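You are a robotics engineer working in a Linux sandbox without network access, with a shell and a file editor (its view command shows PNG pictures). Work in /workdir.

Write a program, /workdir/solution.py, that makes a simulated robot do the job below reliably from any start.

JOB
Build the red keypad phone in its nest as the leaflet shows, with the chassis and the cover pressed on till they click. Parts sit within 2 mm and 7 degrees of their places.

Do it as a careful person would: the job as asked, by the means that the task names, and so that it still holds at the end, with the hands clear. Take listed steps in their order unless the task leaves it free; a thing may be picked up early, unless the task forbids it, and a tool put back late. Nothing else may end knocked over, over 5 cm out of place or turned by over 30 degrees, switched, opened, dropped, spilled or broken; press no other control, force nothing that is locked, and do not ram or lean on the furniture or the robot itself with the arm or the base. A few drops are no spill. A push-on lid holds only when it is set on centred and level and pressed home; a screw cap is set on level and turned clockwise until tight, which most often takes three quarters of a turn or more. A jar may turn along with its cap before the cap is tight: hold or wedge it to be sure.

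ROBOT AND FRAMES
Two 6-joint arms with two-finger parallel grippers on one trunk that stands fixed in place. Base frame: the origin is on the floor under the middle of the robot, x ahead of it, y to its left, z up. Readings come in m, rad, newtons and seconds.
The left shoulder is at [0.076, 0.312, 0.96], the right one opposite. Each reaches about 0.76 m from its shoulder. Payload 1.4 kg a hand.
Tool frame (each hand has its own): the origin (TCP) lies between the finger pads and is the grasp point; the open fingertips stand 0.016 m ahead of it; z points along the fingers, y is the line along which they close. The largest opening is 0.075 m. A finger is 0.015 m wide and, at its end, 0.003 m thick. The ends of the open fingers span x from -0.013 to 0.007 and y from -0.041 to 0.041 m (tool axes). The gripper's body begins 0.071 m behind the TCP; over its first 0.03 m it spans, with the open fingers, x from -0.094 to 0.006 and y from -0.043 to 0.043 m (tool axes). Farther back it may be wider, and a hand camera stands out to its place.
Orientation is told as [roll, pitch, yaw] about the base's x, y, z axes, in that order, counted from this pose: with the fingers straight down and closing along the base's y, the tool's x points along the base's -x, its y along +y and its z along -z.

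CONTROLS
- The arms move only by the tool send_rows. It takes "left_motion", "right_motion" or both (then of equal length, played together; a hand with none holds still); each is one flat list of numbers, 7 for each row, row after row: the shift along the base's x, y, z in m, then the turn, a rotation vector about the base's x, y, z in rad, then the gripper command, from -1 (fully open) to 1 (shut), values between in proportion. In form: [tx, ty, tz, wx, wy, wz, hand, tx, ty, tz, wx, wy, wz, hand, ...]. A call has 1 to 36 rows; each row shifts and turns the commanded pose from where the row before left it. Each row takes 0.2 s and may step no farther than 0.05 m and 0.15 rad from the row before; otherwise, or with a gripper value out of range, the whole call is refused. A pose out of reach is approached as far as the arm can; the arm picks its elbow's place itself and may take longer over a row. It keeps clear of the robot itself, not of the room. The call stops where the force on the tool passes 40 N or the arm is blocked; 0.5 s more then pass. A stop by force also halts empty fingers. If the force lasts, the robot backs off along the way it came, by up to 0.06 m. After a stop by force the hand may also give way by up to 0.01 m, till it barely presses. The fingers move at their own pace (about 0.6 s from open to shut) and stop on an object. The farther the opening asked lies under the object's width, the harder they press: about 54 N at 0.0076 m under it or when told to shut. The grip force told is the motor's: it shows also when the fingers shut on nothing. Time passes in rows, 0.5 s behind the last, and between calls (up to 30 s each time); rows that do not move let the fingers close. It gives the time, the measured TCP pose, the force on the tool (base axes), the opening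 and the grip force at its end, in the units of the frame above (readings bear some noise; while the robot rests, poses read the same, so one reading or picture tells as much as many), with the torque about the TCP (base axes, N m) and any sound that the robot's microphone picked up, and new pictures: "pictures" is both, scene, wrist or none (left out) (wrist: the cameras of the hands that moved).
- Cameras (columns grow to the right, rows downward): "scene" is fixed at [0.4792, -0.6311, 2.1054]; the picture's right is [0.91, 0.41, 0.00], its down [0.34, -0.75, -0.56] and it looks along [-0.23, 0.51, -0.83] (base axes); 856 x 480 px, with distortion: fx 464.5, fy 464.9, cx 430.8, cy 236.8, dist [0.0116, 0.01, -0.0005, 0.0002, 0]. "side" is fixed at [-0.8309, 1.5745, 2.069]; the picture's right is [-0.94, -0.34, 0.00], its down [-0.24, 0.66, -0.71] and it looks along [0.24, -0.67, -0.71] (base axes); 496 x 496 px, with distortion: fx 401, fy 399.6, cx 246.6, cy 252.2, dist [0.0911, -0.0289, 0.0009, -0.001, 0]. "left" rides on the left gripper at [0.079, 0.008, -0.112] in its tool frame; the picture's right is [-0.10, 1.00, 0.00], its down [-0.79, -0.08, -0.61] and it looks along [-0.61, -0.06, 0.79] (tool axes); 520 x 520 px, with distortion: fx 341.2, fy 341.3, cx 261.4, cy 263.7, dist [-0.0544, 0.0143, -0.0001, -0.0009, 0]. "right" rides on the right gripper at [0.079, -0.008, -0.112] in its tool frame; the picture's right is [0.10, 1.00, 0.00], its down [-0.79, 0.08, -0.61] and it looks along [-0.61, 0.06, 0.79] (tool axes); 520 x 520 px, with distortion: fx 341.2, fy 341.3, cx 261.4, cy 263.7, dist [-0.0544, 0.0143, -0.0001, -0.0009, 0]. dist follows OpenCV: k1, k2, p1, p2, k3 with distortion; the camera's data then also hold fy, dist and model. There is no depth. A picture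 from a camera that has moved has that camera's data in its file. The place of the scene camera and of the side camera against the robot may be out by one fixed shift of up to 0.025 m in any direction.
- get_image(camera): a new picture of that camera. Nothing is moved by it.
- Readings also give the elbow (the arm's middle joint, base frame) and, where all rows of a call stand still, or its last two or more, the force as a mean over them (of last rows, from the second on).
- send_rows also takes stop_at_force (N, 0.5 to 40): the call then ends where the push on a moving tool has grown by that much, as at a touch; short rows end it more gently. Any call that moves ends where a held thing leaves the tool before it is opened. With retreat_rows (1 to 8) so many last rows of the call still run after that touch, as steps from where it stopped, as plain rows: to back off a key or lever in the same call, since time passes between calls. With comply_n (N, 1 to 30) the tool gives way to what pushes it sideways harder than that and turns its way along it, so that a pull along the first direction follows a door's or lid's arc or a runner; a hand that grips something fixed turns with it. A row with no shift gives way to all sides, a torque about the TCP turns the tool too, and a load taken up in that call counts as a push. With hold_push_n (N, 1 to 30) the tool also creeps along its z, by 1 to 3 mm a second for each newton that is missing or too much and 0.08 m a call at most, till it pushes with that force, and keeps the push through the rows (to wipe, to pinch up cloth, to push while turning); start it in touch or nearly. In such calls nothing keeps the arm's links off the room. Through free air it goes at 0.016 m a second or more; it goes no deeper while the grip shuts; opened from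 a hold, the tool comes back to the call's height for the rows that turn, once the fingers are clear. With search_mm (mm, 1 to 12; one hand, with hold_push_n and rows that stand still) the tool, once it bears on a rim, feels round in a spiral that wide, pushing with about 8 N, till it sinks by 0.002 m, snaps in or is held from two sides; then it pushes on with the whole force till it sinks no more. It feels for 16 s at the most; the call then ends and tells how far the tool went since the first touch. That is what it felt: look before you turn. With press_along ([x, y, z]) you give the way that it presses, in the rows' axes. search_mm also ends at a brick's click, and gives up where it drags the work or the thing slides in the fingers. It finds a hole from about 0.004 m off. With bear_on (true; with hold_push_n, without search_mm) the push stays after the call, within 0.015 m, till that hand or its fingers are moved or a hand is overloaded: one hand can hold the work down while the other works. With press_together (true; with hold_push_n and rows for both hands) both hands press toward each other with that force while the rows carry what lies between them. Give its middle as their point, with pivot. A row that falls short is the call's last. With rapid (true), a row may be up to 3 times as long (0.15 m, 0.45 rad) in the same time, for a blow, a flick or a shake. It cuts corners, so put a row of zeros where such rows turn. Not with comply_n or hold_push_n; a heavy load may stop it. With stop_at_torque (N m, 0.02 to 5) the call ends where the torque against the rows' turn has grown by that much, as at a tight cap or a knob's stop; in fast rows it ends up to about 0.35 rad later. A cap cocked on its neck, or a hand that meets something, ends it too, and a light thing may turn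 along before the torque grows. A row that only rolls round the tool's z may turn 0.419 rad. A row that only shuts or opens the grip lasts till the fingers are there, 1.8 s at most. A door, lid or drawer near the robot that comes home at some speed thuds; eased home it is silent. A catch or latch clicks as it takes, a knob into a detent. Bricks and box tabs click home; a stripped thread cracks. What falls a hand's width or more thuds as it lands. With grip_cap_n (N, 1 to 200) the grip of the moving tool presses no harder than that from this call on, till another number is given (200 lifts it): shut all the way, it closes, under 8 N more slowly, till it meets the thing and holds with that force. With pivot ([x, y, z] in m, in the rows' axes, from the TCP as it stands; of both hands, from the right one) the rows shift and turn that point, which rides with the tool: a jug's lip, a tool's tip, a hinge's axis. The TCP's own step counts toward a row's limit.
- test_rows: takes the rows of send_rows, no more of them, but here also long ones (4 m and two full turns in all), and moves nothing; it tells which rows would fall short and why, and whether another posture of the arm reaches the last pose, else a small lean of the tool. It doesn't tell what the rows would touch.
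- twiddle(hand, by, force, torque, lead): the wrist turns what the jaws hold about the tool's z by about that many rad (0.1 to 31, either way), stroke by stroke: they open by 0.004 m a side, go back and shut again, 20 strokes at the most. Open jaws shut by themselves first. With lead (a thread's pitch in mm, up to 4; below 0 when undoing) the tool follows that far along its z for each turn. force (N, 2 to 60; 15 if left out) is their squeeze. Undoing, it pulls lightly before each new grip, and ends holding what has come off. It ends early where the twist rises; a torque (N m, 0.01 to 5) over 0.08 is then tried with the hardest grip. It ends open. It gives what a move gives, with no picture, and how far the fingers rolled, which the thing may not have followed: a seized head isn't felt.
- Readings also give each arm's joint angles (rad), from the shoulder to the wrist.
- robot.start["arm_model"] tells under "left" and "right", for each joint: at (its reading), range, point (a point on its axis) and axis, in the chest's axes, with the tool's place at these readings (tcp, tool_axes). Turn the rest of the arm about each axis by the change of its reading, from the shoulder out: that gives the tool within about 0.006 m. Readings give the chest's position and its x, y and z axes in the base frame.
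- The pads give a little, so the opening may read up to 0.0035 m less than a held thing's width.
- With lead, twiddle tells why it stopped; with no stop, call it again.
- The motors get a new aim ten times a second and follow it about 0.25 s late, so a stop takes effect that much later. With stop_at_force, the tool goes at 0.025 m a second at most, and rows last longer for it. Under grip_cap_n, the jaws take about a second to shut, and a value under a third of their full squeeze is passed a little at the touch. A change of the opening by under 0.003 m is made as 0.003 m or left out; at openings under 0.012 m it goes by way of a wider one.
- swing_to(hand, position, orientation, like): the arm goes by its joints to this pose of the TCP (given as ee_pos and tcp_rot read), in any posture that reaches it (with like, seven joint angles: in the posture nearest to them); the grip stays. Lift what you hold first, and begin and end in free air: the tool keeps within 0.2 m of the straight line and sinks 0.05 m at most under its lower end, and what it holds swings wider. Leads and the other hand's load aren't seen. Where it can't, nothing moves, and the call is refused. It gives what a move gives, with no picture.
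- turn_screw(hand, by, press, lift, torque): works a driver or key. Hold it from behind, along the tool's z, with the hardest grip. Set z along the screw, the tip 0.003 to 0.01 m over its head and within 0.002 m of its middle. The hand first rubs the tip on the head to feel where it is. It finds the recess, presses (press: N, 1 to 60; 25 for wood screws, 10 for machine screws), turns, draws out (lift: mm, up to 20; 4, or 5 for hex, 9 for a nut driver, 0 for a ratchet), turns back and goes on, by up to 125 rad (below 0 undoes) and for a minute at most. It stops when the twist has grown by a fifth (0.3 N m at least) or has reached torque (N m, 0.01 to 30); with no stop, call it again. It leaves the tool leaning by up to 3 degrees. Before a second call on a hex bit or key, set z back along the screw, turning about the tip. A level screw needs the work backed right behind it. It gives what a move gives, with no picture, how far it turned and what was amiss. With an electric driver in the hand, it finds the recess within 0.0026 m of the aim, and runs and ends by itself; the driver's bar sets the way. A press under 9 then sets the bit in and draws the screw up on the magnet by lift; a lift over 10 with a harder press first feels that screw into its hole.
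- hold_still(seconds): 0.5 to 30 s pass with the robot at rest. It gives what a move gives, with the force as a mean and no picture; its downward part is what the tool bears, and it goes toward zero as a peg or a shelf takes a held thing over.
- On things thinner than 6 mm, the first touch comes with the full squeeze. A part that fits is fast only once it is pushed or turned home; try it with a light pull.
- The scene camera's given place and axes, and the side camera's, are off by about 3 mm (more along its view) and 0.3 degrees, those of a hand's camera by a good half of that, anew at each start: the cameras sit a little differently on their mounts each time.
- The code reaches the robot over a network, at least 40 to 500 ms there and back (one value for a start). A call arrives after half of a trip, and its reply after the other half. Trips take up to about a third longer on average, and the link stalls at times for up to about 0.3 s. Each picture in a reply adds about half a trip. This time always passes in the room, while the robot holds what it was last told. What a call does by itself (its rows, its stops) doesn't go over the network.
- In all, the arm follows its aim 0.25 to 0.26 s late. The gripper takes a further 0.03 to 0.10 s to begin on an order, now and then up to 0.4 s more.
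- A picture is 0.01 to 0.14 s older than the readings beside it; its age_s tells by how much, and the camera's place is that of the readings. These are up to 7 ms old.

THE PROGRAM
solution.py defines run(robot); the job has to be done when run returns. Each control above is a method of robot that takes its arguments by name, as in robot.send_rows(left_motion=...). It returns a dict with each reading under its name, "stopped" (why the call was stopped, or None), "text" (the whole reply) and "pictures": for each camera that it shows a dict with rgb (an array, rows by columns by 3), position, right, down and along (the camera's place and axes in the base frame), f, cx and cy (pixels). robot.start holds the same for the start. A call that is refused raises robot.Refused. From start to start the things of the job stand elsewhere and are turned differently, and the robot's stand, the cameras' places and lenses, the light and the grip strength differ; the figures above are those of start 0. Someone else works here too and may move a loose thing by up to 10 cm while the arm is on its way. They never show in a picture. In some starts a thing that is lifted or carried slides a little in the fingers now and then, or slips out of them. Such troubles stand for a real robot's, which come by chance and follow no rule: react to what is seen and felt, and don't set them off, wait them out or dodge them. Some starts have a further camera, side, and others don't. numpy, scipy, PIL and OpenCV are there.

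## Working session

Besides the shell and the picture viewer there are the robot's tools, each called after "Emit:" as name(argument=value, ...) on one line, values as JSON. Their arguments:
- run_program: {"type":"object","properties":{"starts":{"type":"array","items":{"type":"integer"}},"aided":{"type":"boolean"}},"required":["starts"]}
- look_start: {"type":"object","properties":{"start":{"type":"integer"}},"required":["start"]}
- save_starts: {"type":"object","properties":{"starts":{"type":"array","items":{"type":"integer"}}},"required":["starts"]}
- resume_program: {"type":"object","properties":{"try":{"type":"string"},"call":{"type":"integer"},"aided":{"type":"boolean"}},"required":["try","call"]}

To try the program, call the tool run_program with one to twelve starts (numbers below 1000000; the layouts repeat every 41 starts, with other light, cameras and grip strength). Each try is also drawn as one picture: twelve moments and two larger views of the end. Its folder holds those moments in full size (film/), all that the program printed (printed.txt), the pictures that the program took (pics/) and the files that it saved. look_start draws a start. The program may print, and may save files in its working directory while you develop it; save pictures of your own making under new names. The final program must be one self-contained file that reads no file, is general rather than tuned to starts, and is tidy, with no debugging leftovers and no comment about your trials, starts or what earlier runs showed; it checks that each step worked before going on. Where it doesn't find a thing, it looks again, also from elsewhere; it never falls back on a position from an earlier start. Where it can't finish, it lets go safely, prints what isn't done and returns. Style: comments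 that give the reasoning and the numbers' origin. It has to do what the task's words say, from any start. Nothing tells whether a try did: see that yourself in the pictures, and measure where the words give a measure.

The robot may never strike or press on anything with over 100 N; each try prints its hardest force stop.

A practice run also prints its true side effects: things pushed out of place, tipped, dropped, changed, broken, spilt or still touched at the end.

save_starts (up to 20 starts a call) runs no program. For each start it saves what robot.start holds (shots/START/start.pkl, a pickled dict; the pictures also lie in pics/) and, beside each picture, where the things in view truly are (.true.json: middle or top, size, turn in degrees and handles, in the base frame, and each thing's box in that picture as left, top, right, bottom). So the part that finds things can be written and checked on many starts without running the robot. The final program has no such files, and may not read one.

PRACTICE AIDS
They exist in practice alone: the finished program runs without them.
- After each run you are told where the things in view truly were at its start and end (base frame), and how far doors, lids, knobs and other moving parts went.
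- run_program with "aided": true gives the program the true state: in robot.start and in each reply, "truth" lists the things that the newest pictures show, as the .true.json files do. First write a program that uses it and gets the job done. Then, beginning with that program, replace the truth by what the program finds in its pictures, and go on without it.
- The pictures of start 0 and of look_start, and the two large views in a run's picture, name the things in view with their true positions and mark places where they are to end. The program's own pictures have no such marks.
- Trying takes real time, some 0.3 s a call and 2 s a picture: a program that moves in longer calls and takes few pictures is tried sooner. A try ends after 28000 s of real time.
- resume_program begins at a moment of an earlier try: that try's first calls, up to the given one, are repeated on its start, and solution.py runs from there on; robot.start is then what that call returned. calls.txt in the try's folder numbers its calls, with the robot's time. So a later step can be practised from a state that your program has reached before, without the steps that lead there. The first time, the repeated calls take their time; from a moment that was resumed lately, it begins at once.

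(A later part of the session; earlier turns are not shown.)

```bash
cd /workdir && cat src/50_world.py src/60_plan.py src/70_job.py dev/hooks.py dev/run1.py
```

```text
# --------------------------------------------------------------- the bench

BENCH_AREA = (0.14, 0.76, -0.52, 0.52)
# Where a hand's camera looks from when it searches: x, y (for the left hand), z and lean.
LOOKOUTS = [(0.24, 0.22, 1.0, -5), (0.36, 0.2, 1.0, 0), (0.46, 0.24, 0.92, 0), (0.53, 0.33, 0.92, 12), (0.5, 0.12, 0.93, 10),
            (0.24, 0.05, 0.97, -5), (0.26, 0.38, 0.97, -5), (0.38, 0.02, 0.95, 0)]
PARKED = (0.27, 0.4, 0.95)
ON_RISER = (0.2, 0.2, 0.05, 0.1, 0.1, 0.3)
LYING = (0, 0, 1.5, 2, 2, 0)            # on the bench, on a mat, or aslant on its edge


class World:
    """What is known of the things on the bench, and the looking that keeps it true."""

    def __init__(self, robot):
        self.arms = {side: Arm(robot, side) for side in ('left', 'right')}
        self.things = {name: Thing(name, shape, flat_pose(0, 0, BENCH_Z)) for name, shape in SHAPES.items()}
        for mat, kit in KITS.items():
            for name, spot in kit.items():
                self[name].put(flat_pose(*np.array([*spot, RISER_TOP[mat]]) * MM), ON_RISER, self[mat])
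        self.known, self.fixes = [], {}

    def __getitem__(self, name):
        return self.things[name]

    def group(self, host):
        """The host and all that it carries."""
        return sorted((thing for thing in self.things.values() if host in thing.chain()), key=lambda thing: thing is not host)

    def park(self, arm):
        x, y, z = PARKED
        arm.travel(pose(tool_axes(0), [x, y * np.sign(arm.pivots[0, 1]), z]), pictures='none')

    def lookout(self, arm, number):
        x, y, z, lean = LOOKOUTS[number]
        arm.travel(pose(tool_axes(0, lean * DEG), [x, y * np.sign(arm.pivots[0, 1]), z]), FULL_OPENING)
        return arm.view()

    def survey(self):
        """Find the mats, the nest, the chassis and the cover."""
        views = []
        for side, arm in self.arms.items():
            self.make_way(arm)
            mine = [self.lookout(arm, number) for number in range(3)]
            settle_camera(mine)
            arm.cast = colour_cast(mine)
            for view in mine:
                view.cast = arm.cast
            self.find(self[side + ' mat'], [(arm, view) for view in mine[:2]], [arm], first=True)
            self.square_up(arm, self[side + ' mat'], mine)
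            views += [(arm, view) for view in mine]
        for name in ('nest', 'chassis', 'battery cover'):
            self.find(self[name], views, list(self.arms.values())[::-1])

    def square_up(self, arm, mat, views):
        """One picture can't tell a turned mat from a turned hand; the hand's way over the mat can."""
        seen = []
        for view in views:
            if self.fix(arm, mat, view, 0.7):
                seen.append((arm.hand.place, view.read))
        if len(seen) > 1:
            true, read = (np.array([complex(*frame[:2, 3]) for frame in frames]) for frames in zip(*seen))
            angle = np.angle(np.vdot(true - true.mean(), read - read.mean()))
            shift = read.mean() - true.mean() * np.exp(1j * angle)
            change = flat_pose(shift.real, shift.imag, 0, angle)
            mat.put(change @ mat.place, SURE)
            arm.hand.place = change @ seen[-1][0]
            arm.learn_error(seen[-1][1])
        arm.note(arm.reply)

    def make_way(self, arm):
        """Park the other arm if it is on this side of its shoulder."""
        for other in self.arms.values():
            if other is not arm and (other.read[1, 3] * np.sign(other.pivots[0, 1]) < 0.33 or other.read[2, 3] < 0.9):
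                self.park(other)

    def find(self, thing, views, arms, first=False):
        """Search the views for the thing, and then new ones from the other lookouts."""
        if self.spot(thing, views, BENCH_AREA, first):
            return
        for number in list(range(3, len(LOOKOUTS))) + [2, 1, 0]:
            for arm in arms:
                self.make_way(arm)
                if self.spot(thing, [(arm, self.lookout(arm, number))], BENCH_AREA, first):
                    return
        raise Trouble(f'the {thing.name} is not to be seen')

    def spot(self, thing, views, area, first=False):
        """Put a loose thing where the views show it best; False if none shows it well."""
        group = self.group(thing)
        others = [other for other in self.known if other not in group]
        cell = np.clip(np.hypot(*thing.shape.size[:2]) / 45, 1 * MM, 5 * MM)
        trials = []
        for arm, view in views:
            arm.hand.put(arm.true_of(view.read), SURE)
            thing.put(flat_pose(0, 0, BENCH_Z), SURE)
            found = sightings(view, group, others, area, cell)
            trials += [(score, place, arm, view) for score, place in found]
        best = None
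        for _, place, arm, view in sorted(trials, key=lambda trial: -trial[0])[:2 if first else 6]:
            for half_turn in (0,) if first else (0, np.pi):
                # Before its first fix a hand's tilt is some degrees out; only then is it fitted too.
                arm.hand.put(arm.true_of(view.read), (5, 5, 5, 4, 4, 2) if first else (0, 0, 2, 0.3, 0.3, 0))
                lying = (1.5, 1.5, 1.5) if thing.name not in (*KITS, 'nest') else (0, 0, 0)
                thing.put(place @ flat_pose(0, 0, lying[0] * MM, half_turn), (40, 40, *lying, 15))
                edges = fit(view, group + others, [arm.hand, thing], (12, 9, 6, 4, 3, 2), group)
                share, count = edges.agreement() if edges else (0, 0)
                merit = share ** 2 * np.sqrt(count)
                note('spot', thing.name, arm.side, thing.place[:3, 3], yaw_of(thing.place) / DEG, share, count)
                if share > 0.6 and count > 30 and (best is None or merit > best[0]):
                    best = merit, thing.place, arm, view, arm.hand.place
        if best is not None:
            _, place, arm, view, arm.hand.place = best
            thing.put(place, SURE if thing.name in (*KITS, 'nest') else LYING)
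            self.known = others + group
            if first:
                arm.learn_error(view.read)
        for arm, _ in views:
            arm.note(arm.reply)
        return best is not None

    def attend(self, arm, root):
        """Take up the hand's error as it was last seen at this root."""
        if (arm.side, root.name) in self.fixes:
            arm.error = self.fixes[arm.side, root.name][1]
            arm.note(arm.reply)

    def look(self, arm, root, part=None):
        """Fix the hand, what it holds and what the root carries by the newest picture; None if it can't."""
        last = self.fixes.get((arm.side, root.name))
        moved = step_between(last[0], arm.read) if last else np.ones(6)
        edges = self.fix(arm, root, arm.view(), min(1, np.linalg.norm(moved[:3]) / 0.4 + np.linalg.norm(moved[3:]) / 6), part)
        if edges:
            arm.learn_error(arm.read)
            self.fixes[arm.side, root.name] = arm.read, arm.error
        return edges

    def fix(self, arm, root, view, far, part=None):
        """Fit a view; far (0 to 1) tells how far the hand has come since its error was last seen."""
        hand, lens = arm.hand, arm.camera.place
        ground = [thing for thing in self.known if root in thing.chain()]
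        tracked = ground + [thing for thing in self.known if hand in thing.chain()]
        if part is not root and part in ground:
            ground.remove(part)
        start = arm.true_of(view.read)
        hand.put(start, np.repeat([1.5 + 9 * far, 0.25 + far], 3))

        def swings():
            yield np.zeros(3)
            if best is None or best[0][1] < (0.6 if far < 0.1 else 0.8):
                hand.place = start
                yield from camera_turns(view, self.known, (4 + 4 * far) * DEG, ground, 2)

        best = None
        for swing in swings():
            hand.place = start @ lens @ pose(turn(swing), np.zeros(3)) @ inverse(lens)
            edges = fit(view, self.known, [hand], (9, 6, 4, 3), ground)
            if edges and (best is None or edges.agreement()[::-1] > best[0]):
                best = edges.agreement()[::-1], hand.place
        if best is None or best[0][0] < 30 or best[0][1] < 0.4:
            hand.place = start
            record(self, arm, root, view, None)
            return None
        hand.place = best[1]
        if part is not None and part is not root:
            slide_to_fit(view, self.known, part)
        edges = fit(view, self.known, [hand] + [thing for thing in tracked if thing.doubt.any()], (3.01, 2.5, 2), tracked)
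        record(self, arm, root, view, edges)
        return edges


# ---------------------------------------------------------------- the job

Step = namedtuple('Step', 'part host seat guide tip across squeeze')
# The leaflet's steps in order. seat: the part's place in its host (mm). guide: how far over the seat
# walls or pins begin to guide it. tip: the fingertips' height over its underside, chosen to clear
# the pocket's wall. across: the axes along which the fingers have room beside it. squeeze: in N.
STEPS = [
    Step('face shell', 'nest', (0, 0, 8.1), 3.3, 1.0, 'y', 20),
    Step('microphone', 'face shell', (53.9, 0, 1.9), 2, 2.2, 'xy', 15),
    Step('earpiece', 'face shell', (-52.4, 0, 1.9), 2, 2.2, 'xy', 15),
    Step('keypad', 'face shell', (24.3, 0, 1.9), 2, 2.2, 'y', 15),
    Step('display', 'face shell', (-23.1, 0, 1.9), 2, 2.2, 'y', 15),
    Step('main board', 'face shell', (0, 0, 7.5), 2.5, -1.5, 'y', 15),
    Step('chassis', 'face shell', (0, 0, 4.5), 4, 2.5, 'y', 25),
    Step('vibration motor', 'chassis', (-17.7, 0, 7.1), 2, 2.0, 'y', 15),
    Step('torch lamp', 'chassis', (-50.4, 15.6, 7.1), 2, 2.4, 'xy', 15),
    Step('camera', 'chassis', (-50.4, -8.0, 7.1), 2, 2.2, 'x', 15),
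    Step('aerial', 'chassis', (53.5, 0, 7.1), 2, 2.4, 'xy', 15),
    Step('loudspeaker', 'chassis', (-32.8, 0, 7.1), 2, 2.4, 'y', 15),
    Step('test card', 'chassis', (-2.8, 0, 11), 1, -0.8, 'xy', 5),
    Step('small battery', 'chassis', (27.7, 0, 7.1), 2, 2.6, 'y', 20),
    Step('battery cover', 'chassis', (0, 0, 7.1), 3, 2.5, 'y', 25),
]
Grip = namedtuple('Grip', 'arm hold width cost')


def hold_on(shape, yaw, lean, tip):
    """The hand's frame in a part's frame, with the fingers' patch of contact at the part's middle."""
    x, z = (values.ravel() for values in np.meshgrid(np.arange(-20, 5.5, 0.2), np.arange(15.1, 0, -0.2)))
    # The inner face of a finger: a straight front edge, a flat end and a slanting back edge.
    face = np.c_[x, 0 * x, z][x > -6.3 - 0.73 * (15.1 - z)] * MM
    axes = tool_axes(yaw, lean)
    face = face @ axes.T
    lift = tip - face[:, 2].min()
    touching = (face[:, 2] + lift >= 0) & (face[:, 2] + lift <= shape.high[0, 2])
    return pose(axes, [*-face[touching, :2].mean(0), lift])


def grips(arms, shape, start, goal, across, tip):
    """The grips, best first, with which a hand reaches a part both at the start and at the goal."""
    found = []
    for arm in arms:
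        for quarter in range(4):
            # At yaw 0 the fingers close along the part's y.
            if 'yx'[quarter % 2] not in across:
                continue
            for lean in (0, 5, -5, 10, -10, 15, 20, -20, 25, 30, 35, 40):
                hold = hold_on(shape, quarter * np.pi / 2, lean * DEG, tip)
                ends = [frame @ hold for frame in (start, goal)]
                room = 1
                for end in ends + [raised(end, TRAVEL_Z + 0.005 - end[2, 3]) for end in ends]:
                    room = min(room, arm.room(end)) if room > 0.07 else room
                if room > 0.07:
                    cost = (lean / 15) ** 2 + 0.1 / room
                    found.append(Grip(arm, hold, shape.size[1 - quarter % 2], cost))
    return sorted(found, key=lambda grip: grip.cost)


class Job:
    """Picking, placing and pressing, each checked by the hand's camera."""

    def __init__(self, robot):
        self.robot, self.world = robot, World(robot)

    def seat_of(self, step):
        return self.world[step.host].frame @ flat_pose(*np.array(step.seat) * MM)

    def miss_of(self, step):
        """The part's place against its seat: shifts in mm and turns in degrees."""
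        return step_between(self.seat_of(step), self.world[step.part].frame) / UNITS

    def see(self, arm, root, part=None):
        edges = self.world.look(arm, root, part)
        if edges is None:
            raise Trouble(f'the {root.name} is not where it was')
        self.shown = edges.agreement(part) if part else None
        return edges

    def pick(self, step, grip):
        world, arm, part = self.world, grip.arm, self.world[step.part]
        root = part.chain()[-1]
        world.make_way(arm)
        world.attend(arm, root)
        arm.travel(raised(part.frame @ grip.hold, 0.025), min(grip.width + 0.012, FULL_OPENING))
        self.see(arm, root, part)
        arm.adjust(raised(part.frame @ grip.hold, part.shape.high[0, 2]))
        self.see(arm, root, part)
        for _ in range(3):
            target = part.frame @ grip.hold
            tries = arm.reach(target, (1.0, 1.0, 0.5))
            self.see(arm, root, part)
            miss = arm.miss(target)
            note('pick', part.name, tries, 'miss', miss, self.shown)
            if (np.abs(miss) < (1.5, 1.5, 0.7)).all():
                break
        arm.relax(6, 0, grip_cap_n=step.squeeze)
        note('shut', arm.opening / MM, arm.reply[arm.side + '_grip_force'], 'miss', arm.miss(target))
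        # The jaws centre the part between them and square it to their faces.
        lying = part.frame
        held = inverse(arm.hand.place) @ lying
        held[1, 3] = 0
        part.put(inverse(part.host.frame if part.host else np.eye(4)) @ arm.hand.place @ held, (1, 1, 0.1, 1, 1, 2), part.host)
        self.see(arm, root, part)
        across_x = abs(grip.hold[0, 1]) > 0.5
        held = inverse(arm.hand.place) @ part.frame
        note('in hand', step_between(inverse(grip.hold), held) / UNITS, self.shown)
        held[1, 3] = 0
        part.put(held, (0.2, 1, 0.2, 3, 2, 2) if across_x else (1, 0.2, 0.2, 2, 3, 2), arm.hand)

    def place(self, step, arm):
        world, part, nest = self.world, self.world[step.part], self.world['nest']

        def goal(height):
            return raised(self.seat_of(step), height * MM) @ inverse(part.place)

        def look(word):
            self.see(arm, nest, part)
            note(word, part.name, 'miss', self.miss_of(step), 'slid', step_between(part.expected, part.place) / UNITS,
                 'F', np.array(arm.reply[arm.side + '_force']), 'lag', (arm.aim - arm.read)[:3, 3] / MM, *self.shown)
            return self.miss_of(step)

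        world.attend(arm, nest)
        arm.travel(goal(20))
        look('over')
        for _ in range(3):
            arm.reach(goal(step.guide + 2), (0.6, 0.6, 1.2))
            if np.abs(look('hover')[:2]).max() < 0.8:
                break
        arm.adjust(goal(-1.5))
        miss = look('down')
        for radius in (2, 3, 4):
            if miss[2] < 0.6:
                break
            arm.stir(goal(miss[2]), 4 * MM, radius * MM)
            miss = look('stir')
        arm.relax(3, arm.opening + 0.006)
        host = world[step.host]
        part.put(inverse(host.frame) @ raised(part.frame, -max(0, miss[2]) * MM / 2), (1, 1, 0.3, 2, 2, 2), host)
        look('open')
        arm.adjust(raised(arm.hand.place, 0.02))
        look('left')
        part.put(part.place, (0.2, 0.2, 0.1, 0.3, 0.3, 0.3), host)

    def assemble(self, step):
        part = self.world[step.part]
        choices = grips(self.world.arms.values(), part.shape, part.frame, self.seat_of(step), step.across, step.tip * MM)
        if not choices:
            raise Trouble(f'no hand reaches the {part.name}')
        self.pick(step, choices[0])
        self.place(step, choices[0].arm)

# ---- dev hooks
import pickle, os, time, json, traceback
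np.set_printoptions(precision=1, suppress=True, linewidth=220, floatmode='fixed')
DEV = dict(calls=0, looks=0, clock=0.0)
def note(*a):
    if a[0] == 'spot' and not CONFIG.get('spots'): return
    print(f"[{DEV['calls']}|{DEV['looks']}|{DEV['clock']:.0f}]", *[f'{x:.2f}' if isinstance(x, (float, np.floating)) else (f'({x[0]:.2f} {x[1]})' if isinstance(x, tuple) else x) for x in a], flush=True)
class Spy:
    def __init__(s, robot): s.r = robot; s.start = robot.start; s.Refused = robot.Refused
    def __getattr__(s, name):
        f = getattr(s.r, name)
        def call(**kw):
            o = f(**kw); DEV['calls'] += 1; DEV['clock'] = o.get('clock', DEV['clock'])
            if o.get('truth'): DEV['truth'] = {t['name']: t for t in o['truth']}
            extra = [l for l in o['text'].split('\n') if not l.startswith(('left_', 'right_', 'clock', 'chest', 'pictures', 'truth', 'taken')) and 'joints allow' not in l]
            if extra: note('   reply:', ' / '.join(extra)[:300])
            with open('replies.pkl', 'ab') as fh: pickle.dump((DEV['calls'], name, kw, {k: v for k, v in o.items() if k != 'pictures'}), fh)
            return o
        return call
def state_of(world):
    name = lambda t: t.name if t else None
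    things = list(world.things.values()) + [t for a in world.arms.values() for t in (a.hand, a.camera)]
    return dict(things={t.name: {**{k: v for k, v in vars(t).items() if k not in ('shape', 'host')}, 'host': name(t.host)} for t in things},
                known=[t.name for t in world.known], world={k: v for k, v in vars(world).items() if k not in ('arms', 'things', 'known')},
                arms={s: {k: v for k, v in vars(a).items() if k not in ('robot', 'hand', 'camera')} for s, a in world.arms.items()})
def load_state(world, st):
    things = {t.name: t for t in list(world.things.values()) + [t for a in world.arms.values() for t in (a.hand, a.camera)]}
    for n, d in st['things'].items(): vars(things[n]).update({**d, 'host': things.get(d['host'])})
    world.known = [things[n] for n in st['known']]; vars(world).update(st['world'])
    for s, d in st['arms'].items(): vars(world.arms[s]).update(d)
def record(world, arm, root, view, edges):
    DEV['looks'] += 1
    os.makedirs('looks', exist_ok=True)
    st = state_of(world)
    for a in st['arms'].values(): a['reply'] = {k: v for k, v in a['reply'].items() if k != 'pictures'}
    e = None if edges is None else dict(u=view.pixels(edges.in_camera()), r=edges.misses(), w=edges.weight, t=edges.trust, owner=[edges.things[i].name for i in edges.owner])
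    pic = dict(rgb=cv2.imencode('.png', view.rgb)[1], f=view.focal[0], fy=view.focal[1], cx=view.centre[0], cy=view.centre[1], dist=view.dist)
    pickle.dump(dict(state=st, side=arm.side, root=root.name, pic=pic, opening=view.opening, read=view.read, edges=e, truth=DEV.get('truth'), calls=DEV['calls']), open(f"looks/{DEV['looks']:03d}.pkl", 'wb'))
    if edges is None or edges.agreement()[0] < 0.6: note('   weak look', root.name, edges and edges.agreement())
def checkpoint(world, index):
    pickle.dump(dict(state=state_of(world), dev=DEV, index=index), open(f'check{index}.pkl', 'wb'))
    note('=== step', index, STEPS[index].part if index < len(STEPS) else 'end')
def begin(robot):
    spy = Spy(robot)
    if CONFIG.get('resume'):
        folder, index = CONFIG['resume']
        spy.start = pickle.load(open(f'/workdir/runs/{folder}/start.pkl', 'rb'))
        ck = pickle.load(open(f'/workdir/runs/{folder}/check{index}.pkl', 'rb')); DEV.update(ck['dev'])
        job = Job(spy); load_state(job.world, ck['state'])
    else:
        job, index = Job(spy), None
    pickle.dump(spy.start, open('start.pkl', 'wb'))
    return job, index
def run(robot):
    job, index = begin(robot)
    try:
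        if index is None:
            job.world.survey(); index = 0
        for i in range(index, CONFIG.get('until', len(STEPS))):
            checkpoint(job.world, i)
            job.assemble(STEPS[i])
        checkpoint(job.world, i + 1)
    except Exception: traceback.print_exc()
```

```bash
cd /workdir && cat tools/lib.py tools/looks.py tools/agree.py tools/d3.py; ls runs runs/015_start4 shots | head -100
```

```text
import pickle,sys,glob,json,time; sys.path.insert(0,'/workdir/tools')
for f in sorted(glob.glob('/workdir/src/[1-8]*.py')): exec(compile(open(f).read(),f,'exec'))
np.set_printoptions(precision=2,suppress=True,linewidth=200)
def note(*a): pass
def record(*a): pass
def truths(s):
    T={}
    for f in glob.glob(f'/workdir/shots/{s%41}/pics/*.true.json'):
        for t in json.load(open(f))['things']: T[t['name']]=t
    return T
def draw(v,e,sc=2,crop=None):
    im=cv2.resize(v.rgb[...,::-1],None,fx=sc,fy=sc,interpolation=cv2.INTER_CUBIC)
    if e is not None:
        u=v.pixels(e.in_camera()); r=e.misses()
        for a,b,w,t in zip(u,r,e.weight,e.trust):
            c=(0,255,0) if abs(b)<1 and w>.25*t else ((255,0,255) if w>.25*t else (255,255,0))
            cv2.circle(im,tuple((((a+.5)*sc-.5)*8).astype(int)),4+sc*2,c,-1,cv2.LINE_AA,3)
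    if crop: im=im[crop[1]*sc:crop[3]*sc,crop[0]*sc:crop[2]*sc]
    return np.ascontiguousarray(im[::-1,::-1])
def sheet(name,ims,n):
    ims=list(ims)
    while len(ims)%n: ims.append(ims[0]*0)
    cv2.imwrite('/workdir/view/'+name,np.vstack([np.hstack(ims[i:i+n]) for i in range(0,len(ims),n)]))
def replies(run):
    out=[]
    with open(glob.glob(f'/workdir/runs/{run}*')[0]+'/replies.pkl','rb') as f:
        while True:
            try: out.append(pickle.load(f))
            except EOFError: return out
class Fake:
    def __init__(s,st): s.start=st
def fresh(run): return World(Fake(pickle.load(open(glob.glob(f'/workdir/runs/{run}*')[0]+'/start.pkl','rb'))))
_h={}; exec(open('/workdir/dev/hooks.py').read().replace('np.set_printoptions','#'),{**globals()},_h); load_state=_h['load_state']
def look_at(run,n,W=None):
    W=W or fresh(run); L=pickle.load(open(glob.glob(f'/workdir/runs/{run}*')[0]+f'/looks/{n:03d}.pkl','rb')); load_state(W,L['state'])
    arm=W.arms[L['side']]; pic=dict(L['pic']); pic['rgb']=cv2.imdecode(pic['rgb'],1)
    v=View(pic,arm.camera,L['opening']); v.cast=arm.cast; v.read=L['read']
    return W,arm,v,L
import lib; from lib import *
# usage: looks.py run n1 n2 ... [-c halfsize] [-s scale] [-r] raw
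a=sys.argv[1:]; run=glob.glob(f'/workdir/runs/{a[0]}*')[0]; half=130; sc=2; raw='-r' in a; cols=3
if '-c' in a: i=a.index('-c'); half=int(a[i+1]); del a[i:i+2]
if '-s' in a: i=a.index('-s'); sc=int(a[i+1]); del a[i:i+2]
if '-n' in a: i=a.index('-n'); cols=int(a[i+1]); del a[i:i+2]
ims=[]
for n in [x for x in a[1:] if x!='-r']:
    L=pickle.load(open(f'{run}/looks/{int(n):03d}.pkl','rb')); rgb=cv2.imdecode(L['pic']['rgb'],1)
    im=cv2.resize(rgb[...,::-1],None,fx=sc,fy=sc,interpolation=cv2.INTER_CUBIC).copy(); e=L['edges']
    if e and not raw:
        for p,b,w,t in zip(e['u'],e['r'],e['w'],e['t']):
            c=(0,255,0) if abs(b)<1 and w>.25*t else ((255,0,255) if w>.25*t else (255,255,0))
            cv2.circle(im,tuple((((p+.5)*sc-.5)*8).astype(int)),4+sc*2,c,-1,cv2.LINE_AA,3)
    if half<260:
        cx,cy=260,max(half,235); im=im[(cy-half)*sc:(cy+half)*sc,(cx-half)*sc:(cx+half)*sc]
    im=np.ascontiguousarray(im[::-1,::-1]); cv2.putText(im,n,(5,20),0,.7,(0,255,255),2); ims.append(im)
sheet('p.png',ims,min(cols,len(ims)))
import lib; from lib import *
out=[]
for run,ns in (('015',[9,14,19,27,32,41,50,62,72,78,79,80]),('014',[7,12,17,26,29,31]),('013',[7,11,17,20,27,30])):
    for n in ns:
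        W,arm,v,L=look_at(run,n); t0=time.time(); arm.learn_error(v.read)
        e=W.fix(arm,W[L['root']],v,0.05); out.append(f"{run}/{n}:{e.agreement()[0]:.2f},{e.agreement()[1]}" if e else 'None')
print(*out)
import lib; from lib import *
class Fake:
    def __init__(s,st): s.start=st
NEST={0:(480,59),1:(432,108),10:(492,55),12:(391,-41),2:(385,8),3:(384,61),33:(492,8),5:(390,12),6:(392,-90),7:(438,11),8:(390,-88),9:(450,-35),4:(384,10)}
for s,(nx,ny) in NEST.items():
    T=truths(s); W=World(Fake(pickle.load(open(f'shots/{s}/start.pkl','rb'))))
    for m,ref in(('left mat','main board'),('right mat','small battery')):
        W[m].place=flat_pose(*T[ref]['centre'][:2],BENCH_Z,T[ref]['yaw']*DEG)@flat_pose(*(-np.array(KITS[m][ref])*MM),0)
    for n in('chassis','battery cover'): W[n].place=flat_pose(*T[n]['centre'][:2],BENCH_Z,T[n]['yaw']*DEG)
    W['nest'].place=flat_pose(nx*MM,ny*MM,BENCH_Z,-np.pi/2); out=[]; t0=time.time()
    for st in STEPS:
        p=W[st.part]; goal=W[st.host].frame@flat_pose(*np.array(st.seat)*MM)
        g=grips(W.arms.values(),p.shape,p.frame,goal,st.across,st.tip*MM)
        if g: h=g[0].hold; out.append(f"{st.part.split()[-1][:4]}:{g[0].arm.side[0]}{'x' if abs(h[0,1])>.5 else 'y'}{np.arcsin(h[2,0])/DEG*-1:.0f}")
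        else: out.append(f"{st.part.split()[-1][:4]}:NONE")
        p.put(flat_pose(*np.array(st.seat)*MM),SURE,W[st.host])
    print(f'{s:2d} {time.time()-t0:.0f}s',' '.join(out))
runs:
004_start0
005_start0
006_start4
007_start11
008_start4
009_start0
009_start1
009_start10
009_start12
009_start2
009_start3
009_start33
009_start5
009_start6
009_start7
009_start8
009_start9
010_start7
011_start4
012_start4
013_start5
014_start3
015_start4
016_start45

runs/015_start4:
calls.txt
check0.pkl
check1.pkl
check2.pkl
check3.pkl
check4.pkl
check5.pkl
check6.pkl
check7.pkl
film
film.png
looks
pics
printed.txt
replies.pkl
solution.py
start.pkl

shots:
0
1
10
11
12
13
14
15
16
17
18
19
2
20
21
22
23
24
25
26
27
28
29
3
30
31
32
33
34
35
36
37
38
39
4
40
41
42
5
6
7
8
9
```

```bash
cd /workdir && cat runs/015_start4/printed.txt | cut -c1-260; ls start0/pics; cat shots/4/pics/*scene*.true.json | python -c "
import json,sys
d=json.load(sys.stdin)
for t in d['things']: print({k:v for k,v in t.items() if k!='box'})
print({k:v for k,v in d.items() if k!='things'})"
```

```text
[8|6|27] === step 0 face shell
[13|8|0]    reply: taken
[13|9|0] pick face shell 1 miss [-0.2 -0.3 -0.1] (np.float64(0.9880862059163845), 461)
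[15|9|71] shut 53.60 16.40 miss [-0.5 -0.6 -0.1]
[15|10|71] in hand [-0.0 -0.1  0.2 -0.7 -0.3  0.2] (np.float64(0.984192394535756), 444)
[16|11|77] over face shell miss [ 2.7 -0.7 20.9 -0.1  0.5  0.0] slid [ 0.0 -0.1 -0.0 -0.0 -0.0  0.0] F [ 0.4 -0.4 -0.2] lag [-0.4  0.5 -3.6] 0.98 442
[22|11|0]    reply: taken
[22|12|0] hover face shell miss [ 0.8 -0.0  5.6  0.1  0.2 -0.3] slid [ 0.0 -0.1  0.0 -0.0  0.0  0.0] F [ 2.2 -0.8 -0.7] lag [-0.5 -1.2  2.0] 0.99 443
[28|12|0]    reply: taken
[28|13|0] hover face shell miss [ 0.7 -0.7  6.2 -0.2  0.2 -0.4] slid [-0.0 -0.1  0.0 -0.1  0.0 -0.0] F [-0.1  1.9 -0.7] lag [ 1.1 -1.7  3.2] 0.99 444
[29|14|93] down face shell miss [ 0.1  0.3  0.9  0.1  0.0 -0.1] slid [-0.0 -0.1  0.0 -0.1  0.0  0.0] F [-0.9 -0.1  1.5] lag [-1.0  0.8 -4.3] 0.99 444
[30|15|98] stir face shell miss [ 0.1  0.3  0.9 -0.1  0.2 -0.1] slid [-0.0 -0.1  0.0 -0.1  0.0  0.0] F [-1.5  0.8  1.3] lag [-0.3  0.3 -4.1] 0.99 444
[31|16|103] stir face shell miss [ 0.1  0.3  0.8 -0.1  0.1 -0.0] slid [-0.0 -0.1  0.0 -0.1  0.0  0.0] F [-0.8  0.0  1.0] lag [ 0.0  0.6 -3.8] 0.99 445
[32|17|108] stir face shell miss [ 0.1  0.3  0.8 -0.1  0.1  0.1] slid [-0.0 -0.1  0.0 -0.1  0.0  0.0] F [ 1.3 -1.2  2.6] lag [-0.1  0.3 -4.0] 0.99 444
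[34|18|111] open face shell miss [-0.2  0.3  0.5 -0.1  0.4  0.1] slid [ 0.2 -0.7 -0.5 -0.1  0.2 -0.0] F [ 0.6 -1.5  0.3] lag [-0.7 -0.4 -0.6] 0.99 455
[35|19|114] left face shell miss [-0.2  0.3  0.6  0.0  0.4  0.1] slid [ 0.2 -0.7 -0.4  0.0  0.2 -0.0] F [ 0.2 -0.4  0.2] lag [ 1.0 -1.6  4.8] 0.99 433
[35|19|114] === step 1 microphone
[39|21|0]    reply: taken
[39|22|0] pick microphone 1 miss [-0.4  0.6 -0.1] (np.float64(1.0), 86)
[41|22|128] shut 7.90 39.20 miss [-1.0  0.9 -0.2]
[41|23|128] in hand [-0.1 -0.0  0.1 -0.5  0.1 -0.4] (np.float64(1.0), 30)
[42|24|133] over microphone miss [-2.0  0.1 25.6  0.6 -0.6 -0.1] slid [-0.0  0.1  0.0  0.4 -0.0 -0.0] F [ 1.2 -0.2 -0.5] lag [-1.1 -0.1 -4.9] 0.87 16
[48|24|0]    reply: taken
[48|25|0] hover microphone miss [ 0.4 -0.9  4.9 -0.4  0.0 -0.2] slid [-0.0  0.0  0.0  0.2 -0.1 -0.0] F [-1.1  0.8 -0.7] lag [ 0.6 -0.5  0.3] 0.83 20
[50|25|0]    reply: taken
[50|26|0] hover microphone miss [ 0.6 -0.4  3.6 -0.3 -0.1 -0.0] slid [-0.0  0.0  0.0  0.1 -0.1 -0.0] F [ 0.8 -0.6  0.0] lag [ 1.5 -0.3  2.0] 0.86 21
[51|27|145] down microphone miss [ 1.1  0.2  2.2 -0.3 -0.2 -0.1] slid [-0.0  0.0 -0.0 -0.0 -0.1 -0.1] F [-0.4  2.4  2.7] lag [-0.3  2.1 -6.2] 0.89 22
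[52|28|150] stir microphone miss [ 1.7  0.9  2.2  0.1 -0.6 -0.0] slid [-0.0  0.0  0.0  0.1 -0.1 -0.1] F [ 1.8 -1.2  1.1] lag [-0.5  1.6 -4.1] 0.83 20
[53|29|156] stir microphone miss [ 2.1  1.0  2.3  0.1 -0.6  0.2] slid [-0.0  0.0  0.0  0.0 -0.1 -0.0] F [-1.3  1.5  0.9] lag [-1.1  1.8 -4.0] 0.86 21
[54|30|161] stir microphone miss [ 2.9  1.9  2.1 -0.1 -0.7  0.2] slid [-0.0 -0.0 -0.0 -0.2  0.0 -0.0] F [ 0.2 -0.8  2.2] lag [-1.6  2.9 -3.6] 0.89 22
[56|31|163] open microphone miss [ 2.9  0.2  1.3  0.7 -1.1  0.3] slid [-0.6 -1.6 -0.1  0.7 -0.2  0.1] F [-1.9  0.0  0.8] lag [ 0.1  0.5 -0.4] 0.36 22
[57|32|166] left microphone miss [ 1.4 -0.2  1.3  0.8 -1.8  0.6] slid [-2.1 -2.0 -0.1  0.9 -1.0  0.4] F [ 0.1 -0.4 -0.8] lag [ 0.9 -1.5  5.0] 0.82 62
[57|32|166] === step 2 earpiece
[65|34|0]    reply: taken
[65|35|0] pick earpiece 5 miss [1.0 0.3 0.2] (np.float64(1.0), 98)
[67|35|188] shut 17.30 13.40 miss [1.3 1.2 1.1]
[67|36|188] in hand [ 1.1 -0.1 -1.1 -0.0 -0.0 -0.2] (np.float64(0.9896044847325641), 49)
[68|37|193] over earpiece miss [ 1.4  3.5 25.6  0.2 -0.5  0.2] slid [-0.0 -0.0  0.0  0.2 -0.1 -0.0] F [0.0 0.2 1.5] lag [-1.2  1.0 -4.4] 1.00 51
[74|37|0]    reply: taken
[74|38|0] hover earpiece miss [-0.7  0.0  4.0  0.0 -0.2  0.2] slid [-0.0 -0.0  0.0  0.2 -0.0  0.0] F [-1.5  0.5 -0.2] lag [ 0.3 -0.6 -0.0] 0.83 51
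[75|39|202] down earpiece miss [-0.0  0.1 -0.5  0.1  0.4 -0.0] slid [-0.1 -0.0  0.0  0.1  0.1 -0.0] F [-1.1  1.6  1.1] lag [ 0.1 -0.5 -2.6] 1.00 70
[77|40|205] open earpiece miss [-0.4  0.3 -0.4  0.3  0.3 -0.1] slid [ 0.1 -0.2 -0.0  0.3 -0.1 -0.2] F [1.1 1.0 0.7] lag [-0.4 -0.4 -0.2] 0.74 94
[78|41|208] left earpiece miss [-0.5  0.3 -0.4  0.2  0.8  0.1] slid [-0.0 -0.2 -0.0  0.2  0.4  0.1] F [ 0.9 -0.2 -0.9] lag [ 1.0 -1.7  4.7] 0.76 93
[78|41|208] === step 3 keypad
[86|43|0]    reply: taken
[86|44|0] pick keypad 5 miss [ 0.7 -0.6  0.2] (np.float64(1.0), 191)
[88|44|226] shut 41.30 12.30 miss [0.9 0.4 0.7]
[88|45|226] in hand [ 0.6 -0.1 -0.9 -0.1 -0.2  0.0] (np.float64(0.9931374823327829), 155)
[89|46|231] over keypad miss [ 0.6 -0.1 21.9 -0.1  0.0  0.1] slid [-0.1 -0.1  0.0 -0.0  0.3 -0.1] F [-0.5  1.3  0.2] lag [-1.0  0.3 -2.7] 0.99 148
[93|46|0]    reply: taken
[93|47|0] hover keypad miss [ 0.4  0.0  3.8 -0.0  0.0  0.1] slid [-0.0 -0.1  0.0 -0.1 -0.0 -0.0] F [0.0 0.3 0.1] lag [0.2 0.8 0.7] 1.00 155
[94|48|239] down keypad miss [ 0.5  0.2  0.0 -0.1  0.2  0.0] slid [-0.0 -0.1  0.0 -0.1  0.0 -0.0] F [-1.0  1.3  0.4] lag [-1.3  1.5 -3.9] 0.99 155
[96|49|242] open keypad miss [-0.4 -0.4  0.1 -0.4  0.3 -0.1] slid [-1.0 -0.7 -0.3 -0.3  0.3 -0.2] F [-1.2  0.0 -0.2] lag [-0.1  0.1 -0.3] 1.00 182
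[97|50|245] left keypad miss [-0.4 -0.4  0.1 -0.1  0.4 -0.2] slid [-1.0 -0.6 -0.2 -0.0  0.3 -0.2] F [-1.4 -0.5 -0.8] lag [ 0.6 -1.2  6.3] 0.99 180
[97|50|245] === step 4 display
[104|52|0]    reply: taken
[104|53|0] pick display 4 miss [ 0.5 -0.0  0.0] (np.float64(1.0), 146)
[106|53|263] shut 39.60 11.40 miss [ 0.0 -0.4 -0.4]
[106|54|263] in hand [ 0.9 -0.1  0.3 -0.7 -0.4  0.0] (np.float64(1.0), 110)
[107|55|268] over display miss [-0.4  1.0 23.7 -0.5 -0.5  0.2] slid [ 0.0 -0.1  0.0 -0.3 -0.1 -0.1] F [1.1 0.1 0.5] lag [ 0.6  1.1 -2.2] 0.94 103
[109|55|0]    reply: taken
[109|56|0] hover display miss [-0.4  0.2  2.8  0.3 -0.6  0.3] slid [ 0.0 -0.1  0.0 -0.1 -0.4  0.1] F [-0.1  0.0  0.4] lag [-0.6  0.3 -0.9] 0.98 98
[110|57|274] down display miss [ 0.1  0.6  1.6 -0.0  0.2 -0.1] slid [-0.0 -0.1  0.0 -0.1 -0.3  0.2] F [-1.1  0.6  1.3] lag [-0.3 -0.2 -2.3] 0.99 109
[111|58|280] stir display miss [ 0.1  0.5  1.5 -0.1  0.1 -0.0] slid [ 0.0 -0.1  0.0 -0.2 -0.3  0.1] F [-0.4  0.5  1.2] lag [-0.9 -0.0 -3.9] 0.98 108
[112|59|285] stir display miss [ 0.0  0.4  1.4 -0.2  0.2 -0.0] slid [-0.0 -0.1  0.0 -0.2 -0.3  0.1] F [-1.7  1.3  1.1] lag [-0.8 -0.4 -4.2] 0.99 109
[113|60|291] stir display miss [ 0.5  1.0  1.2 -0.0  0.2  0.0] slid [-0.0 -0.1  0.0 -0.0 -0.3  0.2] F [ 0.9 -2.4  1.6] lag [-1.2  0.7 -3.7] 0.99 109
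[115|61|294] open display miss [-0.9 -0.0  0.9  0.1  0.3  0.2] slid [-1.2 -1.3 -0.1  0.0 -0.0  0.2] F [ 1.0 -0.5  0.2] lag [-0.3 -0.2 -0.4] 0.93 126
[116|62|297] left display miss [-0.7  0.2  0.8  0.2  0.2 -0.0] slid [-1.0 -1.2 -0.2  0.0 -0.1 -0.0] F [ 0.2 -0.2 -0.2] lag [ 0.6 -1.5  4.3] 0.98 110
[116|62|297] === step 5 main board
[124|64|0]    reply: taken
[124|65|0] pick main board 5 miss [-0.3  0.5 -0.8] (np.float64(0.8918699186991871), 247)
[130|65|0]    reply: taken
[130|66|0] pick main board 5 miss [-0.6  2.6  0.9] (np.float64(0.9280457890433362), 260)
[132|66|0]    reply: taken
[132|67|0] pick main board 1 miss [ 0.2 -0.1 -0.1] (np.float64(0.9056910569105692), 254)
[134|67|324] shut 46.60 13.50 miss [ 0.2  1.3 -0.3]
[134|68|324] in hand [ 0.5 -0.1  0.9 -0.8 -0.3 -0.0] (np.float64(0.9472247497725205), 231)
[135|69|329] over main board miss [ 0.1 -0.5 22.0 -0.4 -0.5 -0.3] slid [-0.0 -0.1  0.0 -0.4  0.0  0.0] F [-0.4 -0.2  0.9] lag [ 0.1  0.7 -2.3] 0.97 232
[139|69|0]    reply: taken
[139|70|0] hover main board miss [ 0.1 -0.9  4.6  0.1 -0.0  0.2] slid [-0.0 -0.1  0.0 -0.2  0.0 -0.0] F [ 0.4 -0.7 -1.0] lag [-0.3 -0.1  3.8] 0.98 207
[141|70|0]    reply: taken
[141|71|0] hover main board miss [ 0.2 -0.6  4.5  0.1 -0.1 -0.1] slid [-0.0 -0.1  0.0 -0.3  0.0 -0.0] F [ 0.7 -0.3 -0.6] lag [1.0 0.2 0.7] 0.98 223
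[142|72|340] down main board miss [ 1.7  2.2  1.8  0.3 -0.3  0.0] slid [-0.0 -0.1  0.0 -0.4 -0.0  0.0] F [-0.1 -0.2 -0.4] lag [-0.5  0.9 -3.1] 0.98 232
[143|73|345] stir main board miss [ 1.3  1.9  1.0  0.3 -0.3  0.0] slid [ 0.0 -0.1  0.0 -0.4 -0.0  0.0] F [ 1.0 -1.9  1.4] lag [-1.5  1.6 -3.5] 0.98 201
[144|74|351] stir main board miss [ 1.5  2.2  1.0  0.3 -0.4  0.1] slid [ 0.0 -0.1  0.0 -0.4 -0.1  0.0] F [-0.7  1.1  1.4] lag [-1.9  1.6 -3.9] 0.96 206
[145|75|357] stir main board miss [ 1.5  1.6  1.0  0.3 -0.4  0.3] slid [ 0.0 -0.1 -0.0 -0.5 -0.2  0.0] F [-0.1 -0.3  2.1] lag [-1.4  1.7 -3.8] 0.99 228
[147|76|360] open main board miss [ 1.4  1.7  0.5 -2.8 -2.2  0.4] slid [ 0.1  0.0 -0.2 -3.0 -1.7  0.1] F [ 0.0  0.3 -0.2] lag [-0.1 -0.1 -0.2] 0.99 222
[148|77|363] left main board miss [ 1.4  1.7  0.6 -2.6 -2.3  0.3] slid [ 0.0 -0.0 -0.2 -2.9 -1.8  0.1] F [ 0.2 -0.1  1.0] lag [ 1.5 -1.5  4.0] 0.99 220
[148|77|363] === step 6 chassis
[149|78|371]    weak look chassis (np.float64(0.542005965007511), 90)
[150|79|374]    weak look chassis (np.float64(0.5831110963655327), 99)
[153|79|0]    reply: taken
[153|80|0]    weak look chassis (np.float64(0.5264628663027525), 93)
[153|80|0] pick chassis 2 miss [-1.0 -0.0  0.3] (np.float64(0.5264628663027525), 93)
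[155|80|381] shut 53.60 20.20 miss [-1.6  0.1  0.2]
[155|81|381]    weak look chassis (np.float64(0.572885912307796), 91)
[155|81|381] in hand [-1.0  0.1 -0.3 -0.1  0.0 -0.0] (np.float64(0.572885912307796), 91)
[156|81|385]    reply: stopped in row 12 (left hand): the held thing left the tool; the commanded pose is now the measured one
[156|82|385]    weak look nest (np.float64(0.5905993664340169), 141)
[156|82|385] over chassis miss [  -4.2 -112.1   46.7   -0.7   -1.8   77.9] slid [-0.8 -0.0 -0.0 -0.2 -1.2  0.4] F [ 1.7 -2.1 -1.9] lag [0.0 0.0 0.0] 0.05 11
[161|82|0]    reply: taken
[161|83|0] hover chassis miss [ 0.0  1.5  6.0  0.2 -2.6  0.1] slid [-1.8 -0.0 -0.0 -0.2 -3.6  0.5] F [-0.5  1.8  0.4] lag [-0.6 -0.4 -1.5] 0.27 17
[164|83|0]    reply: taken
[164|84|0] hover chassis miss [ 0.2 -0.3  5.9  0.1 -1.6  1.4] slid [-2.7 -0.0 -0.0  0.2 -5.3  1.6] F [-1.5  1.9  0.7] lag [ 0.7  2.5 -2.2] 0.23 18
[165|85|404] down chassis miss [-0.0  0.2  6.1  0.3 -0.9  1.5] slid [-2.6 -0.0 -0.0  0.3 -5.7  3.2] F [-0.1  1.8  3.3] lag [-1.0  1.2 -9.5] 0.27 20
[166|86|410] stir chassis miss [ 1.0  1.3  6.3  0.8  1.5 -4.3] slid [-2.0 -0.0 -0.0  1.3 -3.7 -1.2] F [ 0.5 -1.6  2.2] lag [-0.9  0.4 -4.6] 0.14 8
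[167|87|415] stir chassis miss [-0.1  1.2  6.1 -0.6 -1.9  0.5] slid [-2.7  0.0 -0.1  0.2 -5.7 -0.4] F [1.3 0.2 1.9] lag [-1.0  0.2 -3.8] 0.38 23
[168|88|421] stir chassis miss [ 0.7  1.1  6.3  0.4  0.8 -1.8] slid [-2.3  0.0 -0.0  0.6 -4.7 -2.3] F [-2.5  2.5  2.3] lag [-1.5 -0.3 -4.3] 0.15 7
[170|89|424] open chassis miss [-0.5  1.2  3.9  0.3 -0.7 -0.9] slid [-1.6  0.1 -0.1 -0.2 -1.5  1.1] F [-0.8 -0.3 -0.2] lag [ 0.1  0.4 -0.8] 0.52 25
[171|90|427] left chassis miss [-0.4  1.0  3.9  0.3 -0.1 -0.9] slid [-1.5 -0.1 -0.0 -0.2 -0.9  1.0] F [ 0.8  0.3 -0.9] lag [ 0.7 -1.2  5.3] 0.26 23
[171|90|427] === step 7 vibration motor
000_left.json
000_left.png
000_right.json
000_right.png
000_scene.json
000_scene.png
000_side.json
000_side.png
{'name': 'face shell', 'centre': [0.263, 0.246, 0.755], 'size': [0.124, 0.054, 0.01], 'yaw': -92.0, 'tilt': 0, 'foot_top_z': [0.75, 0.76]}
{'name': 'earpiece', 'centre': [0.494, 0.28, 0.752], 'size': [0.01, 0.018, 0.005], 'yaw': -92.0, 'tilt': 0, 'foot_top_z': [0.75, 0.755]}
{'name': 'display', 'centre': [0.428, 0.283, 0.752], 'size': [0.042, 0.04, 0.005], 'yaw': -92.0, 'tilt': 0, 'foot_top_z': [0.75, 0.755]}
{'name': 'keypad', 'centre': [0.425, 0.199, 0.752], 'size': [0.044, 0.042, 0.005], 'yaw': -92.0, 'tilt': 0, 'foot_top_z': [0.75, 0.755]}
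{'name': 'microphone', 'centre': [0.491, 0.196, 0.752], 'size': [0.009, 0.013, 0.005], 'yaw': -92.0, 'tilt': 0, 'foot_top_z': [0.75, 0.755]}
{'name': 'main board', 'centre': [0.349, 0.243, 0.751], 'size': [0.116, 0.047, 0.003], 'yaw': -92.0, 'tilt': 0, 'foot_top_z': [0.75, 0.753]}
{'name': 'camera', 'centre': [0.441, -0.149, 0.753], 'size': [0.013, 0.013, 0.006], 'yaw': -88.0, 'tilt': 0, 'foot_top_z': [0.75, 0.756]}
{'name': 'torch lamp', 'centre': [0.443, -0.193, 0.753], 'size': [0.011, 0.009, 0.006], 'yaw': -88.0, 'tilt': 0, 'foot_top_z': [0.75, 0.756]}
{'name': 'loudspeaker', 'centre': [0.378, -0.276, 0.753], 'size': [0.015, 0.024, 0.006], 'yaw': -88.0, 'tilt': 0, 'foot_top_z': [0.75, 0.756]}
{'name': 'vibration motor', 'centre': [0.445, -0.237, 0.753], 'size': [0.009, 0.016, 0.006], 'yaw': -88.0, 'tilt': 0, 'foot_top_z': [0.75, 0.756]}
{'name': 'small battery', 'centre': [0.373, -0.162, 0.753], 'size': [0.038, 0.044, 0.006], 'yaw': -88.0, 'tilt': 0, 'foot_top_z': [0.75, 0.756]}
{'name': 'aerial', 'centre': [0.376, -0.224, 0.753], 'size': [0.007, 0.03, 0.006], 'yaw': -88.0, 'tilt': 0, 'foot_top_z': [0.75, 0.756]}
{'name': 'test card', 'centre': [0.446, -0.281, 0.75], 'size': [0.015, 0.025, 0.001], 'yaw': -88.0, 'tilt': 0, 'foot_top_z': [0.75, 0.751]}
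{'name': 'chassis', 'centre': [0.239, 0.016, 0.746], 'size': [0.124, 0.054, 0.012], 'yaw': 28.0, 'tilt': 0, 'foot_top_z': [0.74, 0.751]}
{'name': 'battery cover', 'centre': [0.516, 0.047, 0.744], 'size': [0.124, 0.054, 0.009], 'yaw': -91.0, 'tilt': 0, 'foot_top_z': [0.74, 0.749]}
{'name': 'blue parts mat', 'centre': [0.324, -0.22, 0.745], 'size': [0.19, 0.3, 0.01], 'yaw': -88.0, 'tilt': 0, 'foot_top_z': [0.74, 0.75]}
{'time_s': 0.0}
```

View /workdir/runs/015_start4/film.png

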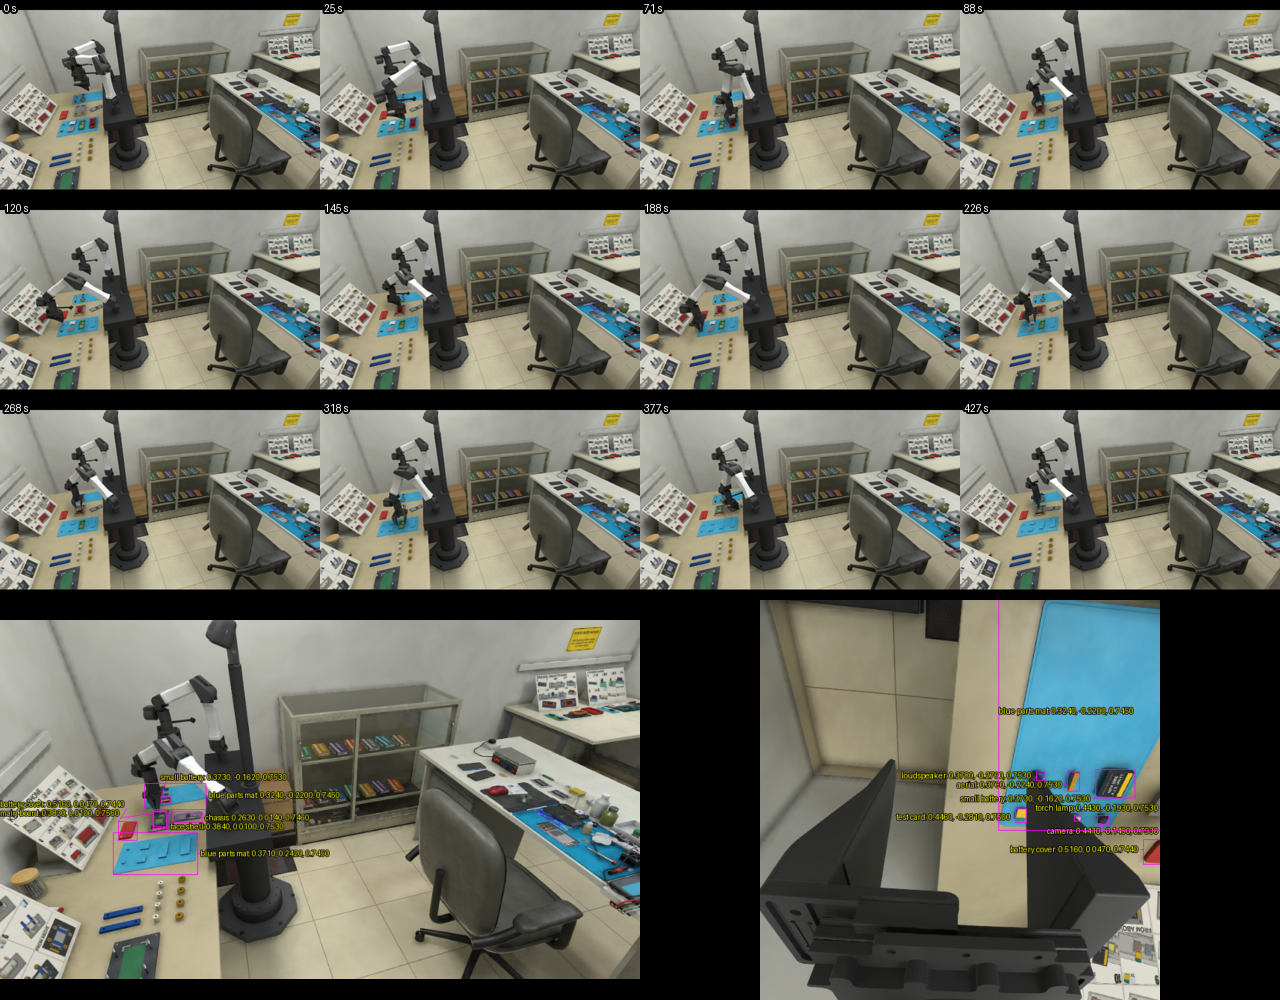

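```bash
cd /workdir && export OMP_NUM_THREADS=1 OPENBLAS_NUM_THREADS=1 && python tools/looks.py 015 19 32 62 72 77 81 -r -c 150 -s 2 -n 3 && ls runs/014_start3/looks | wc -l && cat dev/photo2.py
```

```text
31
def run(robot):
    job, index = begin(robot); W = job.world
    W.survey(); nest = W['nest']
    for side in ('right', 'left'):
        arm = W.arms[side]; W.make_way(arm)
        for name in (['nest', 'chassis'] if side == 'right' else ['battery cover', 'chassis', 'nest']):
            part = W[name]
            for q in range(4):
                for x, lean, h in ((-25, 0, 0.02), (25, 15, 0.035)):
                    t = raised(part.frame @ flat_pose(x * MM, 0, 0) @ hold_on(part.shape, q * np.pi / 2, lean * DEG, 0.002), h + 0.005)
                    if arm.room(t) > 0.07 and arm.room(raised(t, 0.04)) > 0.07:
                        arm.travel(t, 0.075); e = W.look(arm, part); note('photo', name, q, lean, e and e.agreement())
    for lean, q, opening in ((0, 0, 0.0), (0, 0, 0.03), (20, 0, 0.03), (-15, 0, 0.03), (0, 1, 0.03), (35, 1, 0.03)):
        t = nest.frame @ flat_pose(0, 0, 8.1 * MM) @ hold_on(SHAPES['display'], q * np.pi / 2, lean * DEG, 0.0)
        if arm.room(t) < 0.07: continue
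        arm.travel(raised(t, 0.012), opening); W.look(arm, nest)
        for d in (2, 5):
            arm.adjust(raised(t, -d * MM)); W.look(arm, nest)
            tips = np.array([apply(inverse(nest.frame) @ arm.hand.place, finger_points([(5.4, 0, 15.1), (-6.3, 0, 15.1)], s, arm.opening))[:, 2] for s in (-1, 1)]).ravel() / MM - 8.1
            note('touch', lean, q, opening, 'tips', tips * 10, 'F', np.array(arm.reply['left_force']), 'lag', (arm.aim - arm.read)[:3, 3] / MM)
        arm.adjust(raised(t, 0.02), pictures='none')
```

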